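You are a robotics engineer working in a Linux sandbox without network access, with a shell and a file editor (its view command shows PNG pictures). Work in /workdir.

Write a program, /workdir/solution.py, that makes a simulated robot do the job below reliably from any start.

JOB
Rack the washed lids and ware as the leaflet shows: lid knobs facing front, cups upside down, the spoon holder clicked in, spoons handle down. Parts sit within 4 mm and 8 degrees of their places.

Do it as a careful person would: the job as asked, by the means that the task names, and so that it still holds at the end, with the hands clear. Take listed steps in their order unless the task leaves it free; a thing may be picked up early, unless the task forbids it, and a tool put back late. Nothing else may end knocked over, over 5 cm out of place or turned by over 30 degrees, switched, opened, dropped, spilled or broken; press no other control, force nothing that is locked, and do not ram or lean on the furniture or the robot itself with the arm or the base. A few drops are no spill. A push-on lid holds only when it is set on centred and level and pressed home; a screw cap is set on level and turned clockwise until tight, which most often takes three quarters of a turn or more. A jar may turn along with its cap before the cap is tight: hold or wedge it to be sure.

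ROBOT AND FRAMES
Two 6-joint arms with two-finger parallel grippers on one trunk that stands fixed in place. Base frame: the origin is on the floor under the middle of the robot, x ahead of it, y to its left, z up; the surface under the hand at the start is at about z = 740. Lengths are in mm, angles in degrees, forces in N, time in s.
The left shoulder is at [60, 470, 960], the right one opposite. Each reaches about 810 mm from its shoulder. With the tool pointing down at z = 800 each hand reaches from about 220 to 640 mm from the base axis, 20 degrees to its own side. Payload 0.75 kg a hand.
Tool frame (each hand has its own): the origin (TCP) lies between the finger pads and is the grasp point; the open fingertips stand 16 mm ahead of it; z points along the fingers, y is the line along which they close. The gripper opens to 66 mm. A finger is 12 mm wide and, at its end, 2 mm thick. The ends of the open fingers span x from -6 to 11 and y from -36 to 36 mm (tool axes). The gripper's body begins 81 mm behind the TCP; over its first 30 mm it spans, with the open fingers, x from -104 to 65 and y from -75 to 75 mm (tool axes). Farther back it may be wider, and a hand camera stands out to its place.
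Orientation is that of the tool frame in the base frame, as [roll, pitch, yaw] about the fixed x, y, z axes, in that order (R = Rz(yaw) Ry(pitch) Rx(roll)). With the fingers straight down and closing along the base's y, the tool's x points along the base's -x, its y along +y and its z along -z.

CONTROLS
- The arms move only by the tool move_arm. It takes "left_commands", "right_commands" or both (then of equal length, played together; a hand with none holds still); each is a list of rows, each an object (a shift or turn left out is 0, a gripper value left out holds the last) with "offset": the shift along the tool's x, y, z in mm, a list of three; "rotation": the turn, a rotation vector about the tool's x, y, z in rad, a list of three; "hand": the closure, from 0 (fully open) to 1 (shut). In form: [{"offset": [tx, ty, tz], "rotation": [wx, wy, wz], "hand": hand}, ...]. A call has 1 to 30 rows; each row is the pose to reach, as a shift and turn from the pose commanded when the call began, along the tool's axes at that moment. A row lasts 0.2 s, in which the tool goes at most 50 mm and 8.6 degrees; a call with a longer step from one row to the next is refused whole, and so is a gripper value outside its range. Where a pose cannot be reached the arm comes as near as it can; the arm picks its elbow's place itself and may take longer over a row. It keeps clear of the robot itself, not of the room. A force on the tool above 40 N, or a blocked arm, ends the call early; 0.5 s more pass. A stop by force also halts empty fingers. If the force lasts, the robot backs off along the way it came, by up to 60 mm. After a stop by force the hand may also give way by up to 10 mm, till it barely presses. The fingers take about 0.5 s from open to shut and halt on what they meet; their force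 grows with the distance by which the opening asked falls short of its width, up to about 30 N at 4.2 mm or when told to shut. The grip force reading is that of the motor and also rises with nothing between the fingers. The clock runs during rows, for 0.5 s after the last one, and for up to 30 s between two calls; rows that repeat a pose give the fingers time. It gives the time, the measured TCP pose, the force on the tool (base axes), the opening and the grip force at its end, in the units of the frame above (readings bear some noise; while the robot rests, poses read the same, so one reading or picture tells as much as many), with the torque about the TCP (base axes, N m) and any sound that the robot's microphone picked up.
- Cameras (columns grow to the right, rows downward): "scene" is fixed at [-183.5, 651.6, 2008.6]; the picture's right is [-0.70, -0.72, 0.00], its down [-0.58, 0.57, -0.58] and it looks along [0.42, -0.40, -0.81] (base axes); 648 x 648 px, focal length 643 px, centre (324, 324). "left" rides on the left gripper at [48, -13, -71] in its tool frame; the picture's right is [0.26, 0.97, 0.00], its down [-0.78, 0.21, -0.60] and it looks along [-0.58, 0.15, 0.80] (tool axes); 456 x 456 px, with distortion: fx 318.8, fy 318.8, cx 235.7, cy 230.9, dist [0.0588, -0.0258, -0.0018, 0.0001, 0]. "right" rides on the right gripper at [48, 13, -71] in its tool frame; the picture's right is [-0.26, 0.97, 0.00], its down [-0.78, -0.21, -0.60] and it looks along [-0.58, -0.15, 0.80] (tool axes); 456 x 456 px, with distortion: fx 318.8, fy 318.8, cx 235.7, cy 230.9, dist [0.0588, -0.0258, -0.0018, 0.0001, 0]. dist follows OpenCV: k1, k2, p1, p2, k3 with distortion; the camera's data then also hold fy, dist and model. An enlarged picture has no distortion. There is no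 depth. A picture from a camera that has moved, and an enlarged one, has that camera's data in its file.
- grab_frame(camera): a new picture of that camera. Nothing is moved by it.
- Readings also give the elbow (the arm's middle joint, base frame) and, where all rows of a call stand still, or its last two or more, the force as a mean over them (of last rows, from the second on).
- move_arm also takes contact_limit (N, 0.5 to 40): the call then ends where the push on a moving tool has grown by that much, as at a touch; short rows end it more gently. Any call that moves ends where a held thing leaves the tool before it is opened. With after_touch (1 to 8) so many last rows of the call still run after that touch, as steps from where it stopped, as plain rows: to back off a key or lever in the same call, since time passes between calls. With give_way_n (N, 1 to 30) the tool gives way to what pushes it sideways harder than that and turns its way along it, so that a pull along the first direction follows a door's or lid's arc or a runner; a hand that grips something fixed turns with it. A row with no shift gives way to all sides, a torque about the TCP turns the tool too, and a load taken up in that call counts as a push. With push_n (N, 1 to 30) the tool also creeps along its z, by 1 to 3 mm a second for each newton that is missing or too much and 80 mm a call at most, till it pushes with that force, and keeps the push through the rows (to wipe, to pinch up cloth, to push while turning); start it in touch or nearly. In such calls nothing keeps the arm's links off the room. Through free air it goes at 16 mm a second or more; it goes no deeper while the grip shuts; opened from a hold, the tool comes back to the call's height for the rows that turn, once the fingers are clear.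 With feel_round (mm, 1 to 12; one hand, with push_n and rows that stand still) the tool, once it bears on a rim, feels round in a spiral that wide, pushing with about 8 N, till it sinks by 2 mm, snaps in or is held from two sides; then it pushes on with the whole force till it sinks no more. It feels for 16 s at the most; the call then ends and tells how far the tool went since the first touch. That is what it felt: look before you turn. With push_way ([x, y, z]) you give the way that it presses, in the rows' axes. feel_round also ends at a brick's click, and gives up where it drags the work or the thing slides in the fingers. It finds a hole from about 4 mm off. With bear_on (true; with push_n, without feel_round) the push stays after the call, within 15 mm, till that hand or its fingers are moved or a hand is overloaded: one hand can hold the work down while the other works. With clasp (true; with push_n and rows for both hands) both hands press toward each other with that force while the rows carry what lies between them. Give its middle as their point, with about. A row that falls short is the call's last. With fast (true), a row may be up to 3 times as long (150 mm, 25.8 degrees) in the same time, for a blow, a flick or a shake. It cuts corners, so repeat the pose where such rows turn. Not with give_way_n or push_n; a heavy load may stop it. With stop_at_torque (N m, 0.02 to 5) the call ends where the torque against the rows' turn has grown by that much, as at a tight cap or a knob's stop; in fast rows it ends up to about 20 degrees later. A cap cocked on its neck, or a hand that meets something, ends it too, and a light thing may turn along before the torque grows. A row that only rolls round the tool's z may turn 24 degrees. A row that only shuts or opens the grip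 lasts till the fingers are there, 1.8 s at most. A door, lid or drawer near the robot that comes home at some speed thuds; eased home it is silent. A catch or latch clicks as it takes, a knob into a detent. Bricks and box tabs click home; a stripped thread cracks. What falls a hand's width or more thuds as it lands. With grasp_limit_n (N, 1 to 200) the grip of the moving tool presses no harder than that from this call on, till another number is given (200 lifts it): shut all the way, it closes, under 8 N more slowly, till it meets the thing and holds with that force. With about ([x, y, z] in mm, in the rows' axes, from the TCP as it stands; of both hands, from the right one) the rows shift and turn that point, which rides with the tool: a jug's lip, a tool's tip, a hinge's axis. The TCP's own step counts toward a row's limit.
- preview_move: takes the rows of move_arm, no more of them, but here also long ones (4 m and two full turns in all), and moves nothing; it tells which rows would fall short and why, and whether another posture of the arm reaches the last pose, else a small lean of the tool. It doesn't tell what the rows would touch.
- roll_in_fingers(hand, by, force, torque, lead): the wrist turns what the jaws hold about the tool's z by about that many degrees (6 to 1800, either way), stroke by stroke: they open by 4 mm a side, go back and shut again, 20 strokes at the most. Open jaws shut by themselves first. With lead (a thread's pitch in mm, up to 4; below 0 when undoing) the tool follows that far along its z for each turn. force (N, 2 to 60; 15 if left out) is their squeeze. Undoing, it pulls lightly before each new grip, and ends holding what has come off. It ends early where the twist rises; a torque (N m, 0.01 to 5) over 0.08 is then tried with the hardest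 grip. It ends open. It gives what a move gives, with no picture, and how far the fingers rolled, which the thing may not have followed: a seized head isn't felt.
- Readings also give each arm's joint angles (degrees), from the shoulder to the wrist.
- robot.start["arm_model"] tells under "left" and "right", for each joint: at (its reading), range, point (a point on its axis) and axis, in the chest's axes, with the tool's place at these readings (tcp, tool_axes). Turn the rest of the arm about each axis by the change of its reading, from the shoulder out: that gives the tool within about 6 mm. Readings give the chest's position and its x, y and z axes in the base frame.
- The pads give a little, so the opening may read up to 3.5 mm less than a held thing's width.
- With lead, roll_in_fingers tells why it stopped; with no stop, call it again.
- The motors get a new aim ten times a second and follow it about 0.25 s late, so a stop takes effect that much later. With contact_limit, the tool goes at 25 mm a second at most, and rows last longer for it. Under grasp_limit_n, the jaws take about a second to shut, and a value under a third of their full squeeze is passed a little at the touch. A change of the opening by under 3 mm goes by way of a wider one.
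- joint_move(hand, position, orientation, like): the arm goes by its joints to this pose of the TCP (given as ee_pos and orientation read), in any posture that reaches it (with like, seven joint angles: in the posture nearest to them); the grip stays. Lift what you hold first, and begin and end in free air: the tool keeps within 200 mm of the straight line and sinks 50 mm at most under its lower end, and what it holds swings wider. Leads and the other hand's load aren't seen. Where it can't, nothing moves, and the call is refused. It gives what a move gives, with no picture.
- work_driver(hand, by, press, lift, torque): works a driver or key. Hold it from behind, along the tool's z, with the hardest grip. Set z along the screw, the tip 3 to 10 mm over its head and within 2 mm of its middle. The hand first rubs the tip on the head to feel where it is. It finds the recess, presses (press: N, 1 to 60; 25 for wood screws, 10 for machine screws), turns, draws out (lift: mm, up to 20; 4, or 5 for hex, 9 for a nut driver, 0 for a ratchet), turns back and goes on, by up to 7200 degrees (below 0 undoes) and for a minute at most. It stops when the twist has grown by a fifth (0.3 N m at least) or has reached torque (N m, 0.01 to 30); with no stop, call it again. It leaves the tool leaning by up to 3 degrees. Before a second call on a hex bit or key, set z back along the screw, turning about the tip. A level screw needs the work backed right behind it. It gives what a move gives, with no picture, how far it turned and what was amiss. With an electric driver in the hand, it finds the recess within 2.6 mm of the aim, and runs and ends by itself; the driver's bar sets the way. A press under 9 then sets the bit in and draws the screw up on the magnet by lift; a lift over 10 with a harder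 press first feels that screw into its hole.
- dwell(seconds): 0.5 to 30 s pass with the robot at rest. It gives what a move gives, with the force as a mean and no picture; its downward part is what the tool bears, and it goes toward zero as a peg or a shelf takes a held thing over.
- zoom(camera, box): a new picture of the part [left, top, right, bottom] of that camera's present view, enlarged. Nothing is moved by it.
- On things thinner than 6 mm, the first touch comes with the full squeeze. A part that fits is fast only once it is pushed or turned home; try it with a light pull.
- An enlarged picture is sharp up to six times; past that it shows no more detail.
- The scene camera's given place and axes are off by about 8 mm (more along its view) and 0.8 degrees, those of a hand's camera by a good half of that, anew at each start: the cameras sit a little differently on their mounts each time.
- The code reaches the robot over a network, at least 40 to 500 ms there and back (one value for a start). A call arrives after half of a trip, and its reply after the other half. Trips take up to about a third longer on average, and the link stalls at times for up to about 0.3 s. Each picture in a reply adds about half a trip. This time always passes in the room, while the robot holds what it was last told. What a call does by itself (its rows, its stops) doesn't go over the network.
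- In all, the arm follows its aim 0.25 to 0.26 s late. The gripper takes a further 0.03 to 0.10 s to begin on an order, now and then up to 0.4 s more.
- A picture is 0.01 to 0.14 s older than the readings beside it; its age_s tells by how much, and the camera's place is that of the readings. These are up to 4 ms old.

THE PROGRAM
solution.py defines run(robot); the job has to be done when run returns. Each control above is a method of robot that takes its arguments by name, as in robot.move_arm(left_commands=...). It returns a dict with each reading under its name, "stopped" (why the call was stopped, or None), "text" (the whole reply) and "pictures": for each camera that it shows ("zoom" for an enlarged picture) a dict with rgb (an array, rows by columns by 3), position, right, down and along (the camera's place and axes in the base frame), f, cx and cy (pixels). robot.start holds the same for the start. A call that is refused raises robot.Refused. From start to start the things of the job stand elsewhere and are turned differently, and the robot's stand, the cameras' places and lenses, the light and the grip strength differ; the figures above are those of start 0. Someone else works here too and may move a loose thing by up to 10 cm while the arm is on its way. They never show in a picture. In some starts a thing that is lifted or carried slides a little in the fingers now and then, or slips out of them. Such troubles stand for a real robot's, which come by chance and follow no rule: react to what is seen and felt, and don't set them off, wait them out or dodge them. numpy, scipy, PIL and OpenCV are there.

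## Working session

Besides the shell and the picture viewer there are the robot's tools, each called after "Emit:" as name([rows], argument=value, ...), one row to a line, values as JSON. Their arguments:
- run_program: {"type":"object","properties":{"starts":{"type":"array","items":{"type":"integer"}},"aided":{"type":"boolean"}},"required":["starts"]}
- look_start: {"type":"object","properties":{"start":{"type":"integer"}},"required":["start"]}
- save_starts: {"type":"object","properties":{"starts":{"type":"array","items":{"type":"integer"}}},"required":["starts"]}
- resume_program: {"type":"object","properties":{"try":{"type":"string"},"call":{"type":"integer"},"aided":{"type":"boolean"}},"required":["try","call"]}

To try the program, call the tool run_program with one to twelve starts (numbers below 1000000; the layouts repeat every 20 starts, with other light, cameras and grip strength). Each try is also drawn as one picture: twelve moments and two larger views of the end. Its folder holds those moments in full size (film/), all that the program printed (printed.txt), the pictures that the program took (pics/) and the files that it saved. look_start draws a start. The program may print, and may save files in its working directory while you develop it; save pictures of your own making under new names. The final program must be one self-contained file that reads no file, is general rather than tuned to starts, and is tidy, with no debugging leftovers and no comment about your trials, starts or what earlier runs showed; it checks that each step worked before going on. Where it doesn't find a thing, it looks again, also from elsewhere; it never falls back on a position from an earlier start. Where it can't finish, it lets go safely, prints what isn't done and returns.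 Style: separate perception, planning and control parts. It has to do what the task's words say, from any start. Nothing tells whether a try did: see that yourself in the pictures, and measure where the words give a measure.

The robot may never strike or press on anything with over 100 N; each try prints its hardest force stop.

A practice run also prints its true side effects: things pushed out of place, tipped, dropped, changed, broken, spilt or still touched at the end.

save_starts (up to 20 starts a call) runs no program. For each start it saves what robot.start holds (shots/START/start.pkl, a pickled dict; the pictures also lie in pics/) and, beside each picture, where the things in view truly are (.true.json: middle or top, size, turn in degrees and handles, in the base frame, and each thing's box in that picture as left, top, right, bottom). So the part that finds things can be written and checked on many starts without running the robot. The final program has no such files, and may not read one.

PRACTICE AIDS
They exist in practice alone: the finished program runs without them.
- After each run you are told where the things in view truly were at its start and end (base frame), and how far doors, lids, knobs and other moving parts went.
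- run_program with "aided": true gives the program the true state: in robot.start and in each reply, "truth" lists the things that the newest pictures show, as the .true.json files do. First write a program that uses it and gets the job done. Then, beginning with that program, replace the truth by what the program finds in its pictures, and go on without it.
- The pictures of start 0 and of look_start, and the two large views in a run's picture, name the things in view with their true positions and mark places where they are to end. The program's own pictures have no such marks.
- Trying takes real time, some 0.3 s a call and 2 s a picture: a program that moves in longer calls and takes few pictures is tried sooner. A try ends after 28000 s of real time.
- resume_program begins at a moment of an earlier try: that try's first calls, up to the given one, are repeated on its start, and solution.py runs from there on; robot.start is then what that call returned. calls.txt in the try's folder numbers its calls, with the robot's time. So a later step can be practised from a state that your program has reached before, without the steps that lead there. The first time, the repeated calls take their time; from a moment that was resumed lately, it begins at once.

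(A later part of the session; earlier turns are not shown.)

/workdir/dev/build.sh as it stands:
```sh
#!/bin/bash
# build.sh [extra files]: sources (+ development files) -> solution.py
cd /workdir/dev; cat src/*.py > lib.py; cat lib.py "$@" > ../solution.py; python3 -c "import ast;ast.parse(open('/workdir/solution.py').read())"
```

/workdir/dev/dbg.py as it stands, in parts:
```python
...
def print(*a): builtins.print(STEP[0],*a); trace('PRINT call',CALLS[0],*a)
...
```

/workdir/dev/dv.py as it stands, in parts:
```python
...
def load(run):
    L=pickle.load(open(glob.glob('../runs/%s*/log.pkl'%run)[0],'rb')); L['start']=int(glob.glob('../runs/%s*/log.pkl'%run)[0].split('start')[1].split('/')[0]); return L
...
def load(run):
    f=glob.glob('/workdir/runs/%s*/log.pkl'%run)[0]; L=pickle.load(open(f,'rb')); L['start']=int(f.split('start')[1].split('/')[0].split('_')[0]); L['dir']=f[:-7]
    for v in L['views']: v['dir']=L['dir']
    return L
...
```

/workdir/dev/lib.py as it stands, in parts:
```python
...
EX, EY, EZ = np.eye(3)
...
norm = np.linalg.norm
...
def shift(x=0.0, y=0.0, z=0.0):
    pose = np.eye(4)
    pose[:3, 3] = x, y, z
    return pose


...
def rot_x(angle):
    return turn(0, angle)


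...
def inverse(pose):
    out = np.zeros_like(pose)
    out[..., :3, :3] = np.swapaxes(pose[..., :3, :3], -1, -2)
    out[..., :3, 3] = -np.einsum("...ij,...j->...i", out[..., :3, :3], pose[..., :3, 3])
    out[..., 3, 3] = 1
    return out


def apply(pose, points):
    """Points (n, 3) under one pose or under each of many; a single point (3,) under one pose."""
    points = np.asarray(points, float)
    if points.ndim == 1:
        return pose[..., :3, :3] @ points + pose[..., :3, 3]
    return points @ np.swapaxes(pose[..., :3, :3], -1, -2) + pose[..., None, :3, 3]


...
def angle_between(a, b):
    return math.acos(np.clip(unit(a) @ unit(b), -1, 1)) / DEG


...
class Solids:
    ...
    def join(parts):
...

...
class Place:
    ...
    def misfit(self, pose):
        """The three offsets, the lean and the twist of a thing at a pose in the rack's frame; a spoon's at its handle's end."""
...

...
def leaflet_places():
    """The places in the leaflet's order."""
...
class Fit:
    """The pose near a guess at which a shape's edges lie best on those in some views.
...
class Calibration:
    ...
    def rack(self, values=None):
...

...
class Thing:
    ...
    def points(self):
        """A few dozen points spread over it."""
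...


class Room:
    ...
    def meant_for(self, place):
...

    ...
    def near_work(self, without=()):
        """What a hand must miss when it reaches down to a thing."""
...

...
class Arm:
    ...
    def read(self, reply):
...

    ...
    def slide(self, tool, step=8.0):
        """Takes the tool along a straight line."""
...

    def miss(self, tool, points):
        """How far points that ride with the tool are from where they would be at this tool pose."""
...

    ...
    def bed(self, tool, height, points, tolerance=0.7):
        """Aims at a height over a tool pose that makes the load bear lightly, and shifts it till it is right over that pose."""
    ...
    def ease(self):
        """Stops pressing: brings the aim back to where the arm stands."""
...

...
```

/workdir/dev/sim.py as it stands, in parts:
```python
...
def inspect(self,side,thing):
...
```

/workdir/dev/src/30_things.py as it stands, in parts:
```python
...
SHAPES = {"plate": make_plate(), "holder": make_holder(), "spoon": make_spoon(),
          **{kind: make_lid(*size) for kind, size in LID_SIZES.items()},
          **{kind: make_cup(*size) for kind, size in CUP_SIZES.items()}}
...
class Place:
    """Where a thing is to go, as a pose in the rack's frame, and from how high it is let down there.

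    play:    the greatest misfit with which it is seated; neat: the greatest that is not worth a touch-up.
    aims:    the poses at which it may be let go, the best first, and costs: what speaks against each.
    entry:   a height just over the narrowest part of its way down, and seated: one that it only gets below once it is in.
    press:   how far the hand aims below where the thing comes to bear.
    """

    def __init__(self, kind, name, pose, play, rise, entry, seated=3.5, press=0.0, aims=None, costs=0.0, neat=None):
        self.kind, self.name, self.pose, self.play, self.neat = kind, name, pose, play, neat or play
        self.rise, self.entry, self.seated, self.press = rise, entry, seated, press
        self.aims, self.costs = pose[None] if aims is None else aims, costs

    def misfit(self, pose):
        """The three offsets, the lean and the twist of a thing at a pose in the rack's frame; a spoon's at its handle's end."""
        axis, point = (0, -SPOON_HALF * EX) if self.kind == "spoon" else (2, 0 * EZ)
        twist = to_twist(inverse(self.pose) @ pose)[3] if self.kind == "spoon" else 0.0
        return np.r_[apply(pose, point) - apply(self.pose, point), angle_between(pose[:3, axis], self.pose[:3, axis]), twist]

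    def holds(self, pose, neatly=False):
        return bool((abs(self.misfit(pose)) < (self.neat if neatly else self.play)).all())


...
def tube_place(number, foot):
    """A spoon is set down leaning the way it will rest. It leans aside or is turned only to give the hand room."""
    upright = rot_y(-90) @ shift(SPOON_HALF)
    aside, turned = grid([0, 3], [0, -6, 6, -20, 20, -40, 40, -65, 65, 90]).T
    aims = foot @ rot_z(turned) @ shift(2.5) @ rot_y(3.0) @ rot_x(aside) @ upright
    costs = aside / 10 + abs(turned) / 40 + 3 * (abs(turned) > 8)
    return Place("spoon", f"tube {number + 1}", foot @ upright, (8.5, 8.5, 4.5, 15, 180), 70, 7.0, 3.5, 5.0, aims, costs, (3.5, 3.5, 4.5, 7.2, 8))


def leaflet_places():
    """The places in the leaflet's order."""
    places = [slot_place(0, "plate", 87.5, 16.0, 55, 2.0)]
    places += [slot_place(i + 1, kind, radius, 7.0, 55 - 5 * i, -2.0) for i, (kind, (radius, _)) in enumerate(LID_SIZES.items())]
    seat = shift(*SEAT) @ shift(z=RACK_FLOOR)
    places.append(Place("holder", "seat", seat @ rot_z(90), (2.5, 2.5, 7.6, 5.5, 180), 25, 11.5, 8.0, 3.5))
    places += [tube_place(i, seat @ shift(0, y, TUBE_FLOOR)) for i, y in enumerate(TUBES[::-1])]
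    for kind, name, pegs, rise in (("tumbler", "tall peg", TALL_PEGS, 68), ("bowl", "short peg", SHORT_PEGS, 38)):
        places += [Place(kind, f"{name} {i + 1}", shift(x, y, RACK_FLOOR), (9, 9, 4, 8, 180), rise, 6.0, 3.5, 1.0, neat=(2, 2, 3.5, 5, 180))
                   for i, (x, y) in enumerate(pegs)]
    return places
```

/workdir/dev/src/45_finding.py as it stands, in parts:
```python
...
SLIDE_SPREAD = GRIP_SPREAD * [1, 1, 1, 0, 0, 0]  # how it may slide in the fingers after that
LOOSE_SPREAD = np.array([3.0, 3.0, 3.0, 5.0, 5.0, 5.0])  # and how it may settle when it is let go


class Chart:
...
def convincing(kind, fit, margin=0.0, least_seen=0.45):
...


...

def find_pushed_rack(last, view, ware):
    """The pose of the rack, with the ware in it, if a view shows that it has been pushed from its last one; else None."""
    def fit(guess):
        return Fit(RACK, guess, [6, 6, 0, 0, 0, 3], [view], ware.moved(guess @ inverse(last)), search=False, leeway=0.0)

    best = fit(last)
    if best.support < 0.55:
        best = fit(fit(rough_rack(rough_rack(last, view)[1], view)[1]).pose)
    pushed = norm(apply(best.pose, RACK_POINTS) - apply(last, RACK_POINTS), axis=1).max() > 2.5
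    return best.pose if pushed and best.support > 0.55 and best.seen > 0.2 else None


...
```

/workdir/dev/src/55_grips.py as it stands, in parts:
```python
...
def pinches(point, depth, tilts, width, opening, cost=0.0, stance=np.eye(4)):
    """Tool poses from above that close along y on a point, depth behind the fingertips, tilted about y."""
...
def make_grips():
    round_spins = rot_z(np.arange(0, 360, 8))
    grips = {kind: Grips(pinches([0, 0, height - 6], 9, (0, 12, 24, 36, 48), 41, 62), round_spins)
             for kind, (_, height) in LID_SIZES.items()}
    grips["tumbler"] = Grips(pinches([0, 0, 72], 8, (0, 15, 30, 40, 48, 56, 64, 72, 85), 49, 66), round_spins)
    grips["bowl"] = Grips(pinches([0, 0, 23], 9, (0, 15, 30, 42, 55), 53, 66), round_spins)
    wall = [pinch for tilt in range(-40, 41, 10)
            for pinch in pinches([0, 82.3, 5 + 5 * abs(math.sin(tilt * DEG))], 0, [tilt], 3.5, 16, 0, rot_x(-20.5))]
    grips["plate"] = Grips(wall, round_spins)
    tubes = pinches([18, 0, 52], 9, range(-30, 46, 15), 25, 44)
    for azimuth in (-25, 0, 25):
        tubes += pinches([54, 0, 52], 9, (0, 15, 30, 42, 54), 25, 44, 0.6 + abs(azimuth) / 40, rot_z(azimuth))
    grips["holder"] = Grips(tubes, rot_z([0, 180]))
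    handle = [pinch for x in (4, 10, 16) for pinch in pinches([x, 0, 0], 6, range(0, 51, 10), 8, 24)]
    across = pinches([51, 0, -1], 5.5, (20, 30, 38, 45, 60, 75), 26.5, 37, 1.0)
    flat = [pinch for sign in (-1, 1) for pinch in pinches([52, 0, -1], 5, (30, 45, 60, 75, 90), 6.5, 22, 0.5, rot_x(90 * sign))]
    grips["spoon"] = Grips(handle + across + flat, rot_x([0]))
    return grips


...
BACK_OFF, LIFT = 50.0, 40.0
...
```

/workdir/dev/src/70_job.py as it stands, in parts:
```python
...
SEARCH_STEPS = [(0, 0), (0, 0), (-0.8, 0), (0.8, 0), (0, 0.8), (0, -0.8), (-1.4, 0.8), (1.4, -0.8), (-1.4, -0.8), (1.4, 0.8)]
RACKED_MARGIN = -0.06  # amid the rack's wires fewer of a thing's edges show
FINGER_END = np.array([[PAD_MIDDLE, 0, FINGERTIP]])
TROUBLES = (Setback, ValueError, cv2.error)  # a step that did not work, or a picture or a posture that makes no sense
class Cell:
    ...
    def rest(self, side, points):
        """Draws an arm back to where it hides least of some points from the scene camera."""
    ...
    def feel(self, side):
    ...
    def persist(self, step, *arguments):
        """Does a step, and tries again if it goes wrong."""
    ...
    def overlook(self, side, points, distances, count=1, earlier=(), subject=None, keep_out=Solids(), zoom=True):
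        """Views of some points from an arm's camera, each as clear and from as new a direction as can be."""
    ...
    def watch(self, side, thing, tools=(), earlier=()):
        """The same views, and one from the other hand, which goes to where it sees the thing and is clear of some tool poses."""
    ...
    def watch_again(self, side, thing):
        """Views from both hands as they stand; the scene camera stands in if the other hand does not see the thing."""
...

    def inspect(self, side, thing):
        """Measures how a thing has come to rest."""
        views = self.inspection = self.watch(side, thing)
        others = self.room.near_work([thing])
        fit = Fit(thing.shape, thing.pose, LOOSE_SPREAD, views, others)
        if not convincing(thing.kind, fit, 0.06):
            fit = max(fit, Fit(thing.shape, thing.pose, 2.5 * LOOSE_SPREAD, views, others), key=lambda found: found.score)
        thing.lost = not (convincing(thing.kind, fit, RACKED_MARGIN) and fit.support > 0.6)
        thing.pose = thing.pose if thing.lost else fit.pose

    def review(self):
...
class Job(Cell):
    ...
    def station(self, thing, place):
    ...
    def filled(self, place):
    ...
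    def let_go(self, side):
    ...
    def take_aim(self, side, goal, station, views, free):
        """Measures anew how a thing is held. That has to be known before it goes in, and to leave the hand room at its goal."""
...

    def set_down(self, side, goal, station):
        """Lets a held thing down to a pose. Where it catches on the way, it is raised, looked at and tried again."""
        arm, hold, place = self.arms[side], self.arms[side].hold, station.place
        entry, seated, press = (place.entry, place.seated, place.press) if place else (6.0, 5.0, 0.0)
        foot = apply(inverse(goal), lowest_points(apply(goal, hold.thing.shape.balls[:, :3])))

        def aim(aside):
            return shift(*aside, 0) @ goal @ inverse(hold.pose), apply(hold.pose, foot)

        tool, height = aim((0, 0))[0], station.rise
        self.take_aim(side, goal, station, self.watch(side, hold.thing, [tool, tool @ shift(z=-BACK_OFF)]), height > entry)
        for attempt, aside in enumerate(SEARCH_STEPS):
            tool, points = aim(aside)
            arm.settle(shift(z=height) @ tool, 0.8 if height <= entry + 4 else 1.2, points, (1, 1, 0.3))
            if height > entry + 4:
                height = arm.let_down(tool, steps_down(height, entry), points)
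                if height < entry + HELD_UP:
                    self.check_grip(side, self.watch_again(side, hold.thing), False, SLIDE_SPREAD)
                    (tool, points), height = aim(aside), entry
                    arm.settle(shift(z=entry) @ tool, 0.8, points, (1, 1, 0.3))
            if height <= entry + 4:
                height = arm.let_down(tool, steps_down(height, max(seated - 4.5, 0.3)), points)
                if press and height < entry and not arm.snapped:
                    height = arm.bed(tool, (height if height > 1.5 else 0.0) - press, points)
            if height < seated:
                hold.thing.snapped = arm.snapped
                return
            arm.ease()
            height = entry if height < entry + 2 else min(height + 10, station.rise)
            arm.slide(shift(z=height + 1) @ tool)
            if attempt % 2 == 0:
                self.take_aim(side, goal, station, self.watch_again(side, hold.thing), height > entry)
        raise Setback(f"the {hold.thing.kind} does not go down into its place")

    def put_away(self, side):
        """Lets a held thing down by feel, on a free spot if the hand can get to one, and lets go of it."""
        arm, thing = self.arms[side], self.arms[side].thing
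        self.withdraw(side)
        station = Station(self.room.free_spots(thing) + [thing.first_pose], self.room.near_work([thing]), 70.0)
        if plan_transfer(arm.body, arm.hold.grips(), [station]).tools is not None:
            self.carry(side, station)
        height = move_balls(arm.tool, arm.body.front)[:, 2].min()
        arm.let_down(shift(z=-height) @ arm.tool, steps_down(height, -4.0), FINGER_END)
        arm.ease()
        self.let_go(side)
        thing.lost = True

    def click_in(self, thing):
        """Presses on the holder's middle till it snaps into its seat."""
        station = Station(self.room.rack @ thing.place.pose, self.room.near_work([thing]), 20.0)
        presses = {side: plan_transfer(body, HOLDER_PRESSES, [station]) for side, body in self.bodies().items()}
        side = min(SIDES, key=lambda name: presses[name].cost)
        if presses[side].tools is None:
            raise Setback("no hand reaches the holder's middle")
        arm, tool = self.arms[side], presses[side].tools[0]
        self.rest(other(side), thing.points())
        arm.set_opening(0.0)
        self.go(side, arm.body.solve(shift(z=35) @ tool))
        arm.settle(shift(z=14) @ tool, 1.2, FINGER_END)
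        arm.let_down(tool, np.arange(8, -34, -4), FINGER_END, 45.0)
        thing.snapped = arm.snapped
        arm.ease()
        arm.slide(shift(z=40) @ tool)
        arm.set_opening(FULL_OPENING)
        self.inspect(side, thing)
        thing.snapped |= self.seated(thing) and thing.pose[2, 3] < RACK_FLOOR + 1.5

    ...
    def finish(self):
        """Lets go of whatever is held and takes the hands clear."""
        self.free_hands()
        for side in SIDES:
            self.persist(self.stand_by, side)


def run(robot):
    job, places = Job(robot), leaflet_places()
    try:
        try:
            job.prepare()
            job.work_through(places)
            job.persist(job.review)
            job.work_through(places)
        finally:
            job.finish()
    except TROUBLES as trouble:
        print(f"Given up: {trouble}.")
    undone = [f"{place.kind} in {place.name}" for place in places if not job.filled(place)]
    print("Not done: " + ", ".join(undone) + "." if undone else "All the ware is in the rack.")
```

```bash
cd /workdir/dev; cat > sb.py <<'E'
from dv import *
PL={p.name:p for p in leaflet_places()}
rows=[]
for f in sorted(glob.glob('/workdir/runs/03[01]_start*/exp.pkl')):
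    for e in pickle.load(open(f,'rb')):
        z=PL[e['place']].misfit(e['held'])[2]
        rows.append((e['press'],z,f.split('/')[-2][-3:],e['place'],e['width'],e['after'] and e['after']['tilt']))
for p in sorted({r[0] for r in rows}):
    zs=np.array([r[1] for r in rows if r[0]==p]); print(p,len(zs),np.percentile(zs,[0,2,10,50,90,98,100]).round(1))
print([ (round(r[1],1),)+r[2:] for r in rows if r[0]==5 and r[1]<-2.2])
E
python3 sb.py; sed -n 228,268p ../runs/031_start145/trace.txt | cut -c1-190
```

```text
0 56 [-1.  -0.4  0.   1.1  2.   2.8  3.2]
2.5 64 [-3.1 -2.5 -0.3  0.8  2.5  2.8  3.3]
5 93 [-7.1 -4.3 -1.3  0.3  1.4  2.2  2.6]
[(np.float64(-4.9), '135', 'tube 4', 25.0, 8), (np.float64(-4.2), '142', 'tube 2', 25.3, None), (np.float64(-3.0), '145', 'tube 3', 25.3, None), (np.float64(-7.1), '149', 'tube 1', 25.1, None), (np.float64(-4.0), '157', 'tube 2', 25.1, 1)]
STEP 8 call 505 t 1000 cpu 350
  fit#154 c508 fit_unmoved spoon [156, 155] sup 0.93 {0: 93, 1: 93} seen 2.0 tw [ 0.5 -0.   0.2  0.1 -0.1 -0.1]
  fit#155 c511 fit_unmoved spoon [157, 156, 155] sup 0.93 {0: 92, 1: 92, 2: 93} seen 2.6 tw [-0.1 -0.  -0.2  0.1 -0.  -0.1]
  settle [-0.1 -2.5  4.4] -> [ 0.1  0.7 -0.2] 1 calls
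  shut c515 right: width 24.7 force 32.9 az 76 el 59 [ 1. 39. 97. 46. 44. 55.]
  fit#156 c518 check_grip spoon [158, 159] sup 0.97 {0: 92, 1: 100} seen 1.2 tw [-0.6 -0.2 -0.6  0.8 -0.4  0. ]
  fit#157 c519 find_pushed_rack rack [160] sup 0.83 {0: 82} seen 1.0 tw [ 0.1  0.1 -0.  -0.  -0.   0. ]
 > carry right to tube 4 [ 636.  -148.2   91.2] c519
  fit#158 c524 check_grip spoon [161, 162] sup 0.81 {0: 100, 1: 70} seen 1.3 tw [ 1.4 -0.   0.3 -0.2  0.6 -0.1]
  settle [-1.6 -0.6 -1.5] -> [0.6 0.4 0.7] 2 calls
  down c534 62:(0.5 -0.5 1.3|4) 54:(-0.2 0.0 0.9|4) 46:(0.0 0.1 0.1|4) 38:(0.5 -0.6 0.3|4) 31:(0.3 0.2 -0.4|4) 23:(-0.1 0.4 0.2|4) 15:(0.3 0.3 -0.8|5) 7:(0.4 -0.4 0.1|4)
  fit#159 c536 check_grip spoon [163, 164] sup 0.71 {0: 97, 1: 42} seen 0.9 tw [-0.8 -0.   0.6 -0.  -0.   0. ]
  settle [ 1.7 -0.4  0.3] -> [-0.3 -0.4 -1.1] 2 calls
  down c540 4:(1.0 0.0 1.2|4) 0:(0.5 0.1 0.6|4)
  fit#160 c558 _ spoon [167, 168, 169] sup 0.71 {0: 93, 1: 90, 2: 36} seen 1.6 tw [-0.7 -0.3  0.1 -1.8 -1.1 -0.2]
  fit#161 c558 _ spoon [167, 168, 169] sup 0.73 {0: 95, 1: 90, 2: 38} seen 1.6 tw [-0.7 -0.3  0.1 -1.9 -1.1 -0.2]
  EXP {'first': True, 'w': (0, 8), 'width': 24.7} turned in hand [-0.  -0.6 -0.2 -0.5  0.2  0.4] [ 4.8  0.4 -0.3  1.6 -2. ] [87, 88, 88]
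  fit#162 c561 find_pushed_rack rack [171] sup 0.86 {0: 86} seen 0.7 tw [ 0.1  0.1 -0.   0.  -0.   0. ]
  fit#163 c564 sight spoon [172, 167, 168, 169] sup 0.74 {0: 80, 1: 93, 2: 88, 3: 38} seen 2.2 tw [-0.1  0.3 -0.5 -0.2 -0.3 -0.5]
  settle [-3.7 -1.3  4.3] -> [-0.5 -0.3 -0.4] 3 calls
  shut c570 right: width 25.0 force 33.2 az 19 el 43 [ 32.  40.  74. -26.  22.  51.]
  fit#164 c574 check_grip spoon [173, 174] sup 0.73 {0: 83, 1: 61} seen 1.2 tw [ -2.7  -0.6   1.1  -0.9 -10.6  -1.3]
  settle [ 2.9  0.1 -1.2] -> [0.4 0.3 0.6] 8 calls
  down c584 4:(0.7 -0.8 0.0|4) 0:(-0.7 -0.8 -1.0|4)
  fit#165 c599 _ spoon [177, 178] sup 0.67 {0: 88, 1: 45} seen 1.2 tw [-1.9  2.3 -7.4  1.6  0.8 -1.5]
  fit#166 c599 _ spoon [177, 178] sup 0.75 {0: 85, 1: 64} seen 1.3 tw [-0.2  2.2 -7.6  4.9 -5.2 -1.6]
  EXP {'first': False, 'w': (-12, 8), 'width': 25.0} turned in hand [-0.  0.  0.  0.  0.  0.] [17.5  4.8 -1.7  3.   4.7] [86, 87, 87]
  fit#167 c604 sight spoon [180] sup 0.94 {0: 93} seen 0.9 tw [ -0.3  -0.5  -1.3  -3.6 -16.   -0.7]
  fit#168 c607 sight spoon [181, 180] sup 0.77 {0: 51, 1: 91} seen 1.4 tw [-0.8 -2.7 -0.2 -0.4 -0.  -4.3]
  fit#169 c611 sight spoon [183, 182] sup 0.56 {0: 31, 1: 84} seen 1.9 tw [-6.2 -5.4  4.8  0.3 -5.6 -3.2]
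  fit#170 c617 sight spoon [184, 185, 186] sup 0.59 {0: 26, 1: 95, 2: 54} seen 2.4 tw [ 1.4 -1.2  0.1 -0.4  0.9  0.2]
  fit#171 c617 find_things spoon [184, 185, 186] sup 0.76 {1: 75} seen 0.7 tw [ 1.6 -0.3  0.2  0.  -0.  -0.2]
  fit#172 c617 find_things spoon [184, 185, 186] sup 0.66 {0: 92, 1: 51} seen 1.3 tw [ 0.8  2.7 -4.   0.  -0.1  0.5]
  fit#173 c617 find_things spoon [184, 185, 186] sup 0.58 {0: 71, 1: 46} seen 1.4 tw [ 0.2  0.5 -1.4 -0.   0.  -2.2]
  fit#174 c617 find_things spoon [184, 185, 186] sup 0.44 {0: 69, 1: 38, 2: 37} seen 2.0 tw [-0.1  0.1 -0.3  0.   0.   0.2]
  fit#175 c617 find_things spoon [184, 185, 186] sup 0.50 {0: 67, 1: 47, 2: 37} seen 1.8 tw [-1.7  1.3  0.4 -0.  -0.   1.4]
  in _run move_on pick approach look_over
PRINT call 617 Trouble: the spoon is not where it was.
 > withdraw left c619
 > withdraw right c619
PRINT call 620 calls 620 t 1197 cpu 362 real 1775
```

```bash
cd /workdir/dev; cat sf.py; CROP=1.6 python3 sf.py 031_start145 161 166
```

```text
"""sf.py RUN fit ids...: shows logged fits; env RAW=1 without overlay, SZ size, NC columns"""
from dv import *
import os
L=load(sys.argv[1]); ims=[]
for i in map(int,sys.argv[2:]):
    f=L['fits'][i]; sh=SHAPES.get(f['kind'],RACK)
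    for v in f['views']:
        ims.append(show(mkview(L['views'][v]),[(sh,f['pose'])],size=int(os.environ.get('SZ',440)),crop=float(os.environ.get('CROP',1.3)),label='f%d v%d %s'%(i,v,L['views'][v]['name']),others=Solids(*f['others']),raw=os.environ.get('RAW')))
tile(ims,int(os.environ.get('NC',4)))
```

View /tmp/a.png

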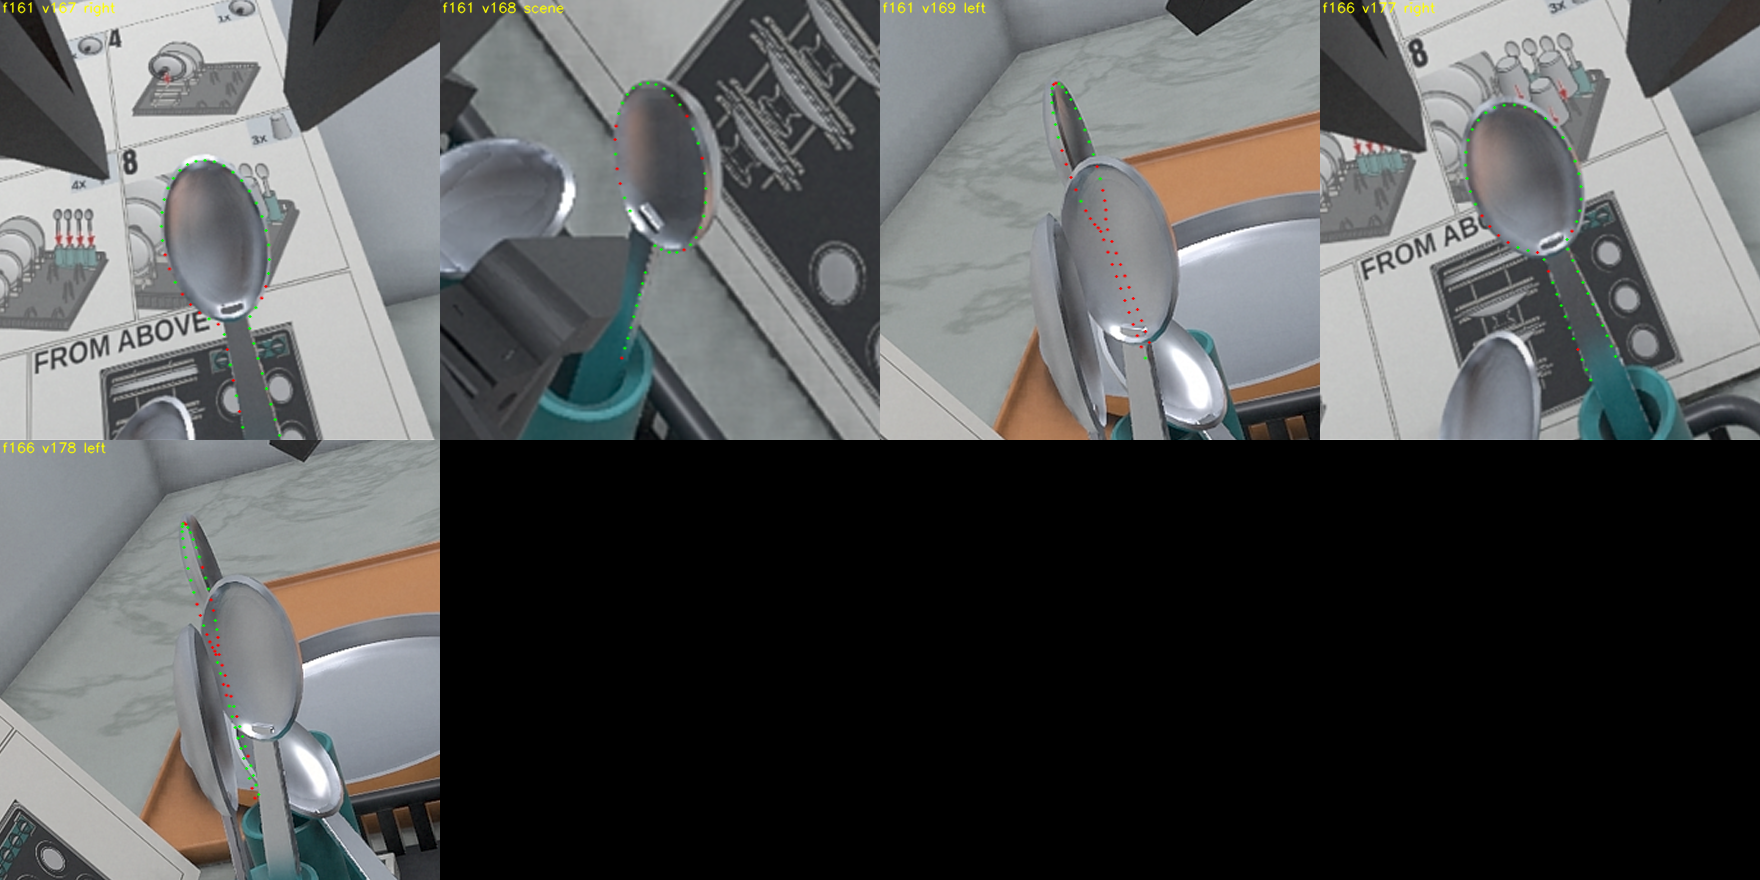

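```bash
cd /workdir/dev; cat > sb2.py <<'E'
from dv import *
PL={p.name:p for p in leaflet_places()}
rows=[]
for f in sorted(glob.glob('/workdir/runs/03[01]_start*/exp.pkl')):
    for e in pickle.load(open(f,'rb')):
        if e.get('after') and not e.get('lost') and e['after']['tilt']>70:
            P=e['seen']; vt=angle_between(P[:3,2],EZ); c=apply(inverse(e['R']),np.array(e['after']['centre'])-[0,0,740])
            rows.append((vt-e['after']['tilt'],*(P[:3,3]-c),int(f.split('/')[-2][-3:]),int(e['place'][-1])))
r=np.array(rows); print(len(r)); print(np.percentile(r[:,:4],[0,2,10,50,90,98,100],axis=0).round(1))
print(r[abs(r[:,0])>2.2].round(1))
E
python3 sb2.py; cat ev.py
```

```text
197
[[ -3.7 -12.4  -3.7  -2.7]
 [ -1.   -4.4  -3.4  -2.2]
 [ -0.3  -3.3  -2.4  -2. ]
 [  0.4  -2.2  -1.2  -1. ]
 [  1.7  -0.6   0.2  -0.4]
 [  2.5   2.2   2.1   0.4]
 [  5.4   7.3   2.4   2. ]]
[[  2.2   0.2  -2.2  -0.9 132.    2. ]
 [  2.5   1.   -1.5  -1.7 132.    3. ]
 [ -3.7  -0.1  -1.5  -1.4 132.    3. ]
 [  2.9  -0.7  -1.6  -0.9 134.    4. ]
 [  2.5  -0.4  -1.   -1.3 136.    3. ]
 [  5.4   7.3   0.3  -2.5 145.    4. ]
 [  2.5  -2.2  -1.2  -1.1 149.    3. ]]
"""ev.py RUN: the true end poses against the places (aided runs)"""
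from dv import *
PL=leaflet_places()
def final(L):
    last={}
    n0=max(c for c,_ in L['truth'])
    for c,tr in L['truth'][::-1]:
        r=[t for t in tr if t['name']=='draining rack']
        if r: break
    r=r[0]; R=shift(r['centre'][0],r['centre'][1],0)@rot_z(r['yaw']+90)
    R=shift(r['centre'][0],r['centre'][1],0)@rot_z(heading(L['rack']))
    for c,tr in L['truth']:
        for t in tr:
            if t['name'] not in KIND: continue
            p=apply(inverse(R),np.array(t['centre'])-[0,0,740])
            for i,pl in enumerate(PL):
                if pl.kind==KIND[t['name']] and norm((p-pl.pose[:3,3])[:2])<(17 if pl.kind=='spoon' else 45 if i<4 else 25) and (p[2]>25): last[i]=(p,t['tilt'],(t['yaw']-heading(R)+180)%360-180,c)
    return last
if __name__=='__main__':
  for d in sorted(glob.glob('/workdir/runs/%s_start*'%sys.argv[1])):
    L=load(d.split('/')[-1]); F=final(L); s='%d'%L['start']
    for i in range(4): s+=' %3.0f'%(F[i][1]-90)
    s+=' |h %.1f %d'%(F[4][0][2],F[4][1])
    for i in range(5,9): p=F[i][0]-PL[i].pose[:3,3]; s+=' |%4.1f %4.1f %3.1f t%3d y%3.0f'%(*p,F[i][1],F[i][2])
    s+=' |'+' '.join('%.1f/%d'%(norm((F[i][0]-PL[i].pose[:3,3])[:2]),F[i][1]) for i in range(9,14))
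    print(s)
```

```bash
cd /workdir/dev; cat > sb3.py <<'E'
from dv import *
import collections
PL={p.name:p for p in leaflet_places()}
G=collections.defaultdict(list)
for f in sorted(glob.glob('/workdir/runs/03[01]_start*/exp.pkl')):
    for e in pickle.load(open(f,'rb')):
        g=e['grip']; k='flat' if abs(g[2,1])>.7 else 'across' if e['width']>15 else 'handle'
        if isinstance(e.get('w'),tuple): k+=str(e['w'])
        if 'misfit' in e and e['press']==5: G[k,e['first']].append((e['misfit'][3],e['misfit'][4]))
for k,v in sorted(G.items(),key=str):
    v=np.array(v); print(k,len(v),'lean',np.sort(v[:,0]).round(0).astype(int).tolist(),'tw>6',[int(t) for t in v[:,1] if abs(t)>6])
E
python3 sb3.py; grep -c "fingers closed" ../runs/0{29,30,31}_*/trace.txt | grep -v ":0"; grep -h -B3 "fingers closed" ../runs/0{29,30,31}_*/trace.txt | grep "shut\|PRINT" | cut -c1-150
```

```text
('across', False) 11 lean [2, 3, 4, 5, 5, 6, 6, 11, 12, 12, 13] tw>6 []
('across', True) 11 lean [3, 5, 5, 6, 7, 7, 8, 10, 12, 13, 14] tw>6 [12, 9, 21, 39, 21, -6]
('across(-12, 0)', False) 2 lean [1, 5] tw>6 []
('across(-12, 0)', True) 5 lean [3, 4, 4, 6, 7] tw>6 []
('across(-12, 8)', False) 1 lean [3] tw>6 []
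('across(-24, 0)', False) 5 lean [6, 6, 6, 7, 7] tw>6 []
('across(-24, 0)', True) 7 lean [3, 3, 3, 4, 4, 8, 11] tw>6 [-6, -6]
('across(0, 8)', False) 2 lean [3, 6] tw>6 []
('across(0, 8)', True) 2 lean [2, 8] tw>6 []
('flat', False) 9 lean [0, 4, 5, 5, 7, 8, 8, 9, 11] tw>6 [7]
('handle', False) 32 lean [1, 2, 2, 3, 3, 3, 3, 3, 3, 4, 4, 4, 4, 4, 4, 4, 5, 5, 5, 5, 5, 6, 6, 7, 7, 7, 7, 8, 9, 9, 11, 12] tw>6 []
('handle', True) 6 lean [4, 4, 4, 6, 9, 13] tw>6 [-8, 92]
../runs/030_start126/trace.txt:1
../runs/031_start145/trace.txt:1
  shut c252 right: width 5.0 force 32.9 az 6 el 32 [ 53.  52.  58. -65.  43.  90.]
PRINT call 253 Trouble: the fingers closed to 5 mm, which is not the spoon.
  shut c381 right: width 0.0 force 25.8 az 38 el 54 [  34.   54.   41.    3.   49. -142.]
PRINT call 382 Trouble: the fingers closed to 0 mm, which is not the spoon.
```

```bash
cd /workdir/dev; python3 - <<'E'
import re
def sub(f,a,b):
    s=open(f).read(); assert s.count(a)==1,(f,a,s.count(a)); open(f,'w').write(s.replace(a,b))
sub('src/55_grips.py','''    across = pinches([51, 0, -1], 5.5, (20, 30, 38, 45, 60, 75), 26.5, 37, 1.0)
''','''    across = [pinch for roll in (0, -8, 8)
              for pinch in pinches([51, 0, -1], 5.5, (20, 30, 38, 45, 60, 75), 26.5, 37, 1.0 + abs(roll) / 80, rot_x(roll))]
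''')
sub('src/55_grips.py','6.5, 22, 0.5, rot_x(90 * sign))]','6.5, 22, 2.5, rot_x(90 * sign))]')
sub('src/70_job.py','''        tool, height = aim((0, 0))[0], station.rise
        self.take_aim(side, goal, station, self.watch(side, hold.thing, [tool, tool @ shift(z=-BACK_OFF)]), height > entry)
''','''        tool, height = aim((0, 0))[0], station.rise
        passage = [tool, tool @ shift(z=-BACK_OFF)]
        views = self.watch(side, hold.thing, passage)
        self.take_aim(side, goal, station, views, height > entry)
''')
sub('src/70_job.py','''                if press and height < entry and not arm.snapped:
                    height = arm.bed(tool, (height if height > 1.5 else 0.0) - press, points)
            if height < seated:
                hold.thing.snapped = arm.snapped
                return
            arm.ease()
            height = entry if height < entry + 2 else min(height + 10, station.rise)
            arm.slide(shift(z=height + 1) @ tool)
            if attempt % 2 == 0:
                self.take_aim(side, goal, station, self.watch_again(side, hold.thing), height > entry)
''','''                centred = norm(arm.miss(tool, points).mean(0)[:2]) < 2.0
                if press and height < (entry if centred else seated) and not arm.snapped:
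                    height = arm.bed(tool, (height if height > 1.5 else 0.0) - press, points)
            missed = height < deepest
            if height < seated and not missed and (arm.snapped or not self.seen_caught(side, place)):
                hold.thing.snapped = arm.snapped
                return
            arm.ease()
            height = station.rise if missed else entry if height < entry + 2 else min(height + 10, station.rise)
            arm.slide(shift(z=height + 1) @ tool)
            if missed or attempt % 2 == 0:
                views = self.watch(side, hold.thing, passage, views) if missed or attempt > 2 else self.watch_again(side, hold.thing)
                self.take_aim(side, goal, station, views, height > entry)
''')
sub('src/70_job.py','''        entry, seated, press = (place.entry, place.seated, place.press) if place else (6.0, 5.0, 0.0)
''','''        entry, (deepest, seated), press = (place.entry, place.depths, place.press) if place else (6.0, (-np.inf, 5.0), 0.0)
''')
sub('src/70_job.py','''    def set_down(self, side, goal, station):
        """Lets a held thing down to a pose. Where it catches on the way, it is raised, looked at and tried again."""
''','''    def seen_caught(self, side, place):
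        """Whether the holder has caught on its bracket and given way in the fingers, which the arm does not feel."""
        thing = self.arms[side].thing
        if not place or thing.kind != "holder":
            return False
        fit = Fit(thing.shape, thing.pose, LOOSE_SPREAD, self.watch_again(side, thing), self.room.near_work())
        return convincing(thing.kind, fit) and not place.holds(inverse(self.room.rack) @ fit.pose)

    def set_down(self, side, goal, station):
        """Lets a held thing down to a pose. Where it catches on the way or misses, it is raised, looked at and tried again."""
''')
sub('src/70_job.py','''    def inspect(self, side, thing):
        """Measures how a thing has come to rest."""
        views = self.inspection = self.watch(side, thing)
        others = self.room.near_work([thing])
        fit = Fit(thing.shape, thing.pose, LOOSE_SPREAD, views, others)
        if not convincing(thing.kind, fit, 0.06):
            fit = max(fit, Fit(thing.shape, thing.pose, 2.5 * LOOSE_SPREAD, views, others), key=lambda found: found.score)
        thing.lost = not (convincing(thing.kind, fit, RACKED_MARGIN) and fit.support > 0.6)
        thing.pose = thing.pose if thing.lost else fit.pose
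''','''    def inspect(self, side, thing, place):
        """Measures how a thing has come to rest. If it is not seen, or not as its place asks, a further view has to agree."""
        views, others = self.watch(side, thing), self.room.near_work([thing])
        pose = find_released(thing.kind, thing.pose, views, others)
        if pose is None or place and not place.holds(inverse(self.room.rack) @ pose, neatly=True):
            views += self.overlook(side, thing.points(), [220, 300], 1, views, thing)
            pose = find_released(thing.kind, thing.pose, views, others)
        self.inspection, thing.lost = views, pose is None
        thing.pose = thing.pose if thing.lost else pose
''')
s=open('src/70_job.py').read()
s=s.replace('''        self.inspect(side, thing)
        thing.snapped |=''','''        self.inspect(side, thing, thing.place)
        thing.snapped |=''').replace('''        self.let_go(side)
        self.inspect(side, thing)
''','''        self.let_go(side)
        self.inspect(side, thing, end.place)
''').replace('''            self.inspect(side, thing)
''','''            self.inspect(side, thing, place)
''').replace('''RACKED_MARGIN = -0.06  # amid the rack's wires fewer of a thing's edges show
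''','')
open('src/70_job.py','w').write(s)
sub('src/45_finding.py','''def find_pushed_rack(''','''def find_released(kind, guess, views, others):
    """The pose in which a thing has come to rest that was let go at a guess; None if it is not seen."""
    fit = Fit(SHAPES[kind], guess, LOOSE_SPREAD, views, others)
    if not convincing(kind, fit, 0.06):
        fit = max(fit, Fit(SHAPES[kind], guess, 2.5 * LOOSE_SPREAD, views, others), key=lambda found: found.score)
    return fit.pose if convincing(kind, fit, RACKED_MARGIN) and fit.support > 0.6 else None


def find_pushed_rack(''')
sub('src/45_finding.py','''# and how it may settle when it is let go
''','''# and how it may settle when it is let go
RACKED_MARGIN = -0.06  # amid the rack's wires fewer of a thing's edges show
''')
sub('src/30_things.py','''    entry:   a height just over the narrowest part of its way down, and seated: one that it only gets below once it is in.
''','''    entry:   a height just over the narrowest part of its way down.
    depths:  the heights between which it comes to bear once it is in. Under them it has missed, over them it has caught.
''')
sub('src/30_things.py','''rise, entry, seated=3.5, press=0.0,''','''rise, entry, depths=(-np.inf, 3.5), press=0.0,''')
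sub('src/30_things.py','''self.rise, self.entry, self.seated, self.press = rise, entry, seated, press''','''self.rise, self.entry, self.depths, self.press = rise, entry, depths, press''')
sub('src/30_things.py','''    return Place("spoon", f"tube {number + 1}", foot @ upright, (8.5, 8.5, 4.5, 15, 180), 70, 7.0, 3.5, 5.0, aims, costs, (3.5, 3.5, 4.5, 7.2, 8))''',
'''    return Place("spoon", f"tube {number + 1}", foot @ upright, (8.5, 8.5, 4.5, 15, 180), 70, 7.0, (-2.5, 3.5), 5.0, aims, costs,
                 neat=(3.5, 3.5, 4.5, 7.2, 8))''')
sub('src/30_things.py','25, 11.5, 8.0, 3.5))','25, 11.5, (-np.inf, 8.0), 3.5))')
sub('src/30_things.py','''(9, 9, 4, 8, 180), rise, 6.0, 3.5, 1.0, neat=''','''(9, 9, 4, 8, 180), rise, 6.0, press=1.0, neat=''')
sub('src/70_job.py','''    undone = [f"{place.kind} in {place.name}" for place in places if not job.filled(place)]
    print("Not done: " + ", ".join(undone) + "." if undone else "All the ware is in the rack.")
''','''    job.report(places)
''')
sub('src/70_job.py','''            self.persist(self.stand_by, side)

''','''            self.persist(self.stand_by, side)

    def report(self, places):
        undone = [f"{place.kind} in {place.name}" for place in places if not self.filled(place)]
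        print("Not done: " + ", ".join(undone) + "." if undone else "All the ware is in the rack.")
        for place in filter(self.filled, places):
            *_, lean, turn = abs(place.misfit(inverse(self.room.rack) @ self.room.meant_for(place).pose))
            if max(lean, turn) > 8:
                print(f"The {place.kind} in {place.name} " + (f"leans by {lean:.0f}" if lean > turn else f"is turned by {turn:.0f}") + " degrees.")

''')
E
grep -n "inspect(" src/70_job.py; cat sim2.py; cat sim.py
```

```text
279:    def inspect(self, side, thing, place):
485:        self.inspect(side, thing, thing.place)
509:        self.inspect(side, thing, end.place)
526:            self.inspect(side, thing, place)
"""Dry run with spoons that come out askew at first."""
src=open('sim.py').read()
src=src.replace("Job.inspect=inspect;","""
cnt={}
def inspect2(self,side,thing):
    inspect(self,side,thing)
    if thing.kind=='spoon' and self.seated(thing):
        cnt[thing]=cnt.get(thing,0)+1
        if cnt[thing]==1:
            foot=self.room.rack@thing.place.pose@shift(-SPOON_HALF)@rot_y(90)
            tw=thing.place.misfit(inverse(self.room.rack)@thing.pose)[4]; legs.append('%+.0f'%tw); thing.pose=foot@rot_z(tw)@shift(-5)@rot_y(11.5)@rot_y(-90)@shift(SPOON_HALF)
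tu=Job.touch_up
def touch_up(self,thing):
    n=cnt.get(thing,0); G.clear(); tu(self,thing); legs.append('t' if cnt.get(thing,0)>n else 'X'); legs.append(''.join(G))
G=[]
pk=Job.pick
def pick(self,side,thing,start,end):
    pk(self,side,thing,start,end)
    if thing.kind=='spoon':
        T=inverse(self.arms[side].hold.pose); G.append('(%s w%.0f x%.0f)'%(side[0],self.arms[side].hold.width+1,apply(T,[PAD_MIDDLE,0,FINGERTIP-5])[0]))
Job.pick=pick; Job.touch_up=touch_up
Job.inspect=inspect2;""")
exec(src)
"""Dry run of the job logic: ideal kinematic robot, perception replaced by the truth (no physics)."""
from dv import *
import lib, traceback
start=int(sys.argv[1]); S=pickle.load(open('/workdir/shots/%d/start.pkl'%start,'rb'))
T={}
for n in ('scene','left','right'):
    for t in json.load(open('/workdir/shots/%d/pics/000_%s.true.json'%(start,n)))['things']: T[(t['name'],tuple(t['centre']))]=t
r=[t for t in T.values() if t['name']=='draining rack'][0]; R=shift(r['centre'][0],r['centre'][1])@rot_z(r['yaw']+90)
things=[(KIND[t['name']],shift(t['centre'][0],t['centre'][1],t['foot_top_z'][0]-740 if KIND[t['name']]!='spoon' else t['centre'][2]-740)@rot_z(t['yaw'])) for t in T.values() if t['name'] in KIND]
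class Rob:
    start=S
    class Refused(Exception): pass
rows=[0]; pics=[0]
def play(self,aims): rows[0]+=len(aims)+2.5; self.aim=aims[-1]; self.mind_load()
def follow(self,path):
    if np.isnan(path).any(): raise Setback('cannot reach')
    rows[0]+=len(path)+2.5; self.readings=path[-1]; self.mind_load()
Arm.follow=follow; Arm.take_command=lambda self:None; Arm.pause=lambda self:None
def set_opening(self,o): self.width=o if o else W[0]
W=[0]; Arm.set_opening=set_opening
ap=Job.approach
def approach(self,*a):
    tool,grip=ap(self,*a); W[0]=grip.width-1; return tool,grip
Job.approach=approach
def take(self,name,points=None,border=0,without=None):
    pics[0]+=1; c=self.camera(name,without); return c
Cameras.take=take
def prepare(self):
    self.calibration.first_rack=self.room.rack=self.room.site=R; self.cameras.scene_trusted=True
    for s in SIDES: self.stand_by(s)
    self.room.things=[Thing(k,p) for k,p in things]; self.room.surveyed=True
Job.prepare=prepare; Job.sight=lambda *a:True; lib.is_gone=lambda *a:False; Job.check_grip=lambda *a,**k:True; Job.survey=lambda *a:None; Job.check_rack=lambda s:None
def inspect(self,side,thing):
    self.watch(side,thing)
    if thing.kind=='spoon' and self.room.in_rack(thing.pose[:3,3]): thing.pose=shift(z=5)@thing.pose
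    if thing.kind=='holder': thing.pose=self.room.rack@thing.place.pose
    if 'lid' in thing.kind and self.seated(thing): thing.pose=shift(*apply(thing.pose,[0,0,0]))@thing.pose@shift(*-apply(thing.pose,[0,0,0])*0)@np.eye(4) if 0 else thing.pose
Job.inspect=inspect; Job.review=lambda s:None; Job.seek=lambda s,t:setattr(t,'lost',False) or True
ld=Arm.let_down
pp=lib.plan_path; M=[]
def plan_path(body,s,g,o,m):
    t=time.time(); r=pp(body,s,g,o,m)
    if r is None: M.append('%.0f(%.0fs)'%(m,time.time()-t))
    return r
lib.plan_path=plan_path
fl=Job.fill
def fill(self,place):
    t=time.time(); M.clear(); legs.clear(); fl(self,place); out.append('%s:%s%s'%(place.kind[:2],''.join(legs),' '+','.join(M) if M else ''))
legs=[]; out=[]; ca=Job.carry
def carry(self,side,st): legs.append(side[0].upper()+('' if st.place else '^' if st.taker else '.')); return ca(self,side,st)
Job.carry=carry; Job.fill=fill
t=time.time(); run(Rob); print(start,len(things),' '.join(out),'| rows %d pics %d cpu %.0f'%(rows[0],pics[0],time.time()-t))
```

```bash
cd /workdir/dev; sed -i 's/def inspect(self,side,thing):/def inspect(self,side,thing,place):/; s/Job.check_rack=lambda s:None/Job.check_rack=lambda s:None; Job.seen_caught=lambda *a:False/' sim.py; sed -i 's/def inspect2(self,side,thing):/def inspect2(self,side,thing,place):/; s/    inspect(self,side,thing)$/    inspect(self,side,thing,place)/' sim2.py; ./build.sh; (for n in 0 2 4 6 8 10 12 14 16 18; do python3 sim2.py $n | tail -1; done > /tmp/s_a.txt 2>&1 &) ; for n in 1 3 5 7 9 11 13 15 17 19; do python3 sim2.py $n | tail -1; done > /tmp/s_b.txt 2>&1; sleep 20; cat /tmp/s_a.txt /tmp/s_b.txt | cut -c1-330
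```

```text
Still running in the background as job /tmp/bash_jobs.1000/1776f2fb4b42 (pid 10094).
```

```bash
cat /tmp/s_a.txt /tmp/s_b.txt | cut -c1-330; ps aux | grep sim2 | head
```

```text
0 14 pl:R la:L me:L sm:L ho:R sp:RRRRRRR. sp:RRRRRRR. sp:RRRRRRR. sp:RRRRRRR. tu:L tu:L tu:L bo:R bo:R sp:RRRRRRR. sp:RRRRRRR. sp:RRRRRRR. sp:RRRRRRR. | rows 42731 pics 2643 cpu 145
2 14 pl:R^L la:L me:L sm:L ho:R sp:RRRRRRR. sp:RRRRRRR. sp:RRRRRRR. sp:RRRRRRR. tu:L.R tu:L.R tu:L bo:R bo:R sp:RRRRRRR. sp:RRRRRRR. sp:RRRRRRR. sp:RRRRRRR. | rows 41494 pics 2592 cpu 124
4 14 pl:R la:L me:L sm:L 28(2s) ho:R sp:RRRRRRR. sp:RRRRRRR. sp:RRRRRRR. sp:RRRRRRR. tu:L.R tu:L.R tu:L bo:R bo:R sp:RRRRRRR. sp:RRRRRRR. sp:RRRRRRR. sp:RRRRRRR. | rows 41426 pics 2586 cpu 113
6 14 pl:R la:L me:L sm:L ho:R sp:RRRRRRR. sp:RRRRRRR. sp:RRRRRRR. sp:RRRRRRR. tu:L tu:L tu:L bo:R bo:R sp:RRRRRRR. sp:RRRRRRR. sp:RRRRRRR. sp:RRRRRRR. | rows 41779 pics 2445 cpu 133
8 14 pl:R la:L me:L sm:L 28(2s) ho:R sp:RRRRRRR. sp:RRRRRRR. sp:RRRRRRR. sp:RRRRRRR. tu:L.R tu:L.R tu:L bo:R bo:R sp:RRRRRRR. sp:RRRRRRR. sp:RRRRRRR. sp:RRRRRRR. | rows 42273 pics 2632 cpu 87
10 14 pl:R la:L me:L sm:L ho:R sp:RRRRRRR. sp:RRRRRRR. sp:RRRRRRR. sp:RRRRRRR. tu:L tu:L.R tu:L bo:R bo:R sp:RRRRRRR. sp:RRRRRRR. sp:RRRRRRR. sp:RRRRRRR. | rows 42780 pics 2710 cpu 118
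12 14 pl:R la:L me:L sm:L ho:R sp:RRRRRRR. sp:RRRRRRR. sp:RRRRRRR. sp:RRRRRRR. tu:L tu:L.R tu:L bo:R bo:R sp:RRRRRRR. sp:RRRRRRR. sp:RRRRRRR. sp:RRRRRRR. | rows 43012 pics 2637 cpu 115
1 14 pl:R la:L me:L sm:L 28(3s) ho:R sp:RRRRRRR. sp:RRRRRRR. sp:RRRRRRR. sp:RRRRRRR. tu:L.R tu:L.R tu:L bo:R bo:R sp:RRRRRRR. sp:RRRRRRR. sp:RRRRRRR. sp:RRRRRRR. | rows 42030 pics 2530 cpu 108
3 14 pl:R la:L me:L sm:L ho:R sp:RRRRRRR. sp:RRRRRRR. sp:RRRRRRR. sp:RRRRRRR. tu:L.R tu:L.R tu:L.R bo:R bo:R sp:RRRRRRR. sp:RRRRRRR. sp:RRRRRRR. sp:RRRRRRR. | rows 44827 pics 2730 cpu 94
5 14 pl:R la:L me:L sm:L ho:R sp:RRRRRRR. sp:RRRRRRR. sp:RRRRRRR. sp:RRRRRRR. tu:L.R tu:L.R tu:L bo:R bo:R sp:RRRRRRR. sp:RRRRRRR. sp:RRRRRRR. sp:RRRRRRR. | rows 42001 pics 2567 cpu 101
7 14 pl:R la:L me:L sm:L ho:R sp:RRRRRRR. sp:RRRRRRR. sp:RRRRRRR. sp:RRRRRRR. tu:L.R tu:L.R tu:L bo:R bo:R sp:RRRRRRR. sp:RRRRRRR. sp:RRRRRRR. sp:RRRRRRR. | rows 42474 pics 2683 cpu 101
9 14 pl:R^L la:L me:L sm:L 28(3s) ho:R sp:RRRRRRR. sp:RRRRRRR. sp:RRRRRRR. sp:RRRRRRR. tu:L tu:L.R tu:L bo:R bo:R sp:RRRRRRR. sp:RRRRRRR. sp:RRRRRRR. sp:RRRRRRR. | rows 42357 pics 2715 cpu 109
11 14 pl:R la:L me:L sm:L ho:R sp:RRRRRRR. sp:RRRRRRR. sp:RRRRRRR. sp:RRRRRRR. tu:L.R tu:L.R tu:L.R bo:R bo:R sp:RRRRRRR. sp:RRRRRRR. sp:RRRRRRR. sp:RRRRRRR. | rows 44883 pics 2734 cpu 83
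13 14 pl:R la:L me:L sm:L ho:R sp:RRRRRRR. sp:RRRRRRR. sp:RRRRRRR. sp:RRRRRRR. tu:L.R tu:L.R tu:L.R bo:R bo:R sp:RRRRRRR. sp:RRRRRRR. sp:RRRRRRR. sp:RRRRRRR. | rows 42187 pics 2496 cpu 67
15 14 pl:R la:L me:R sm:L ho:R sp:RRRRRRR. sp:RRRRRRR. sp:RRRRRRR. sp:RRRRRRR. tu:L.R tu:L.R tu:L.R bo:R bo:R sp:RRRRRRR. sp:RRRRRRR. sp:RRRRRRR. sp:RRRRRRR. | rows 39927 pics 2715 cpu 59
17 14 pl:R la:L me:L sm:L ho:R sp:RRRRRRR. sp:RRRRRRR. sp:RRRRRRR. sp:RRRRRRR. tu:L tu:L tu:L bo:R bo:R sp:RRRRRRR. sp:RRRRRRR. sp:RRRRRRR. sp:RRRRRRR. | rows 41982 pics 2423 cpu 132
agent    10296  0.0  0.0   4320  2600 ?        S    18:45   0:00 grep sim2
```

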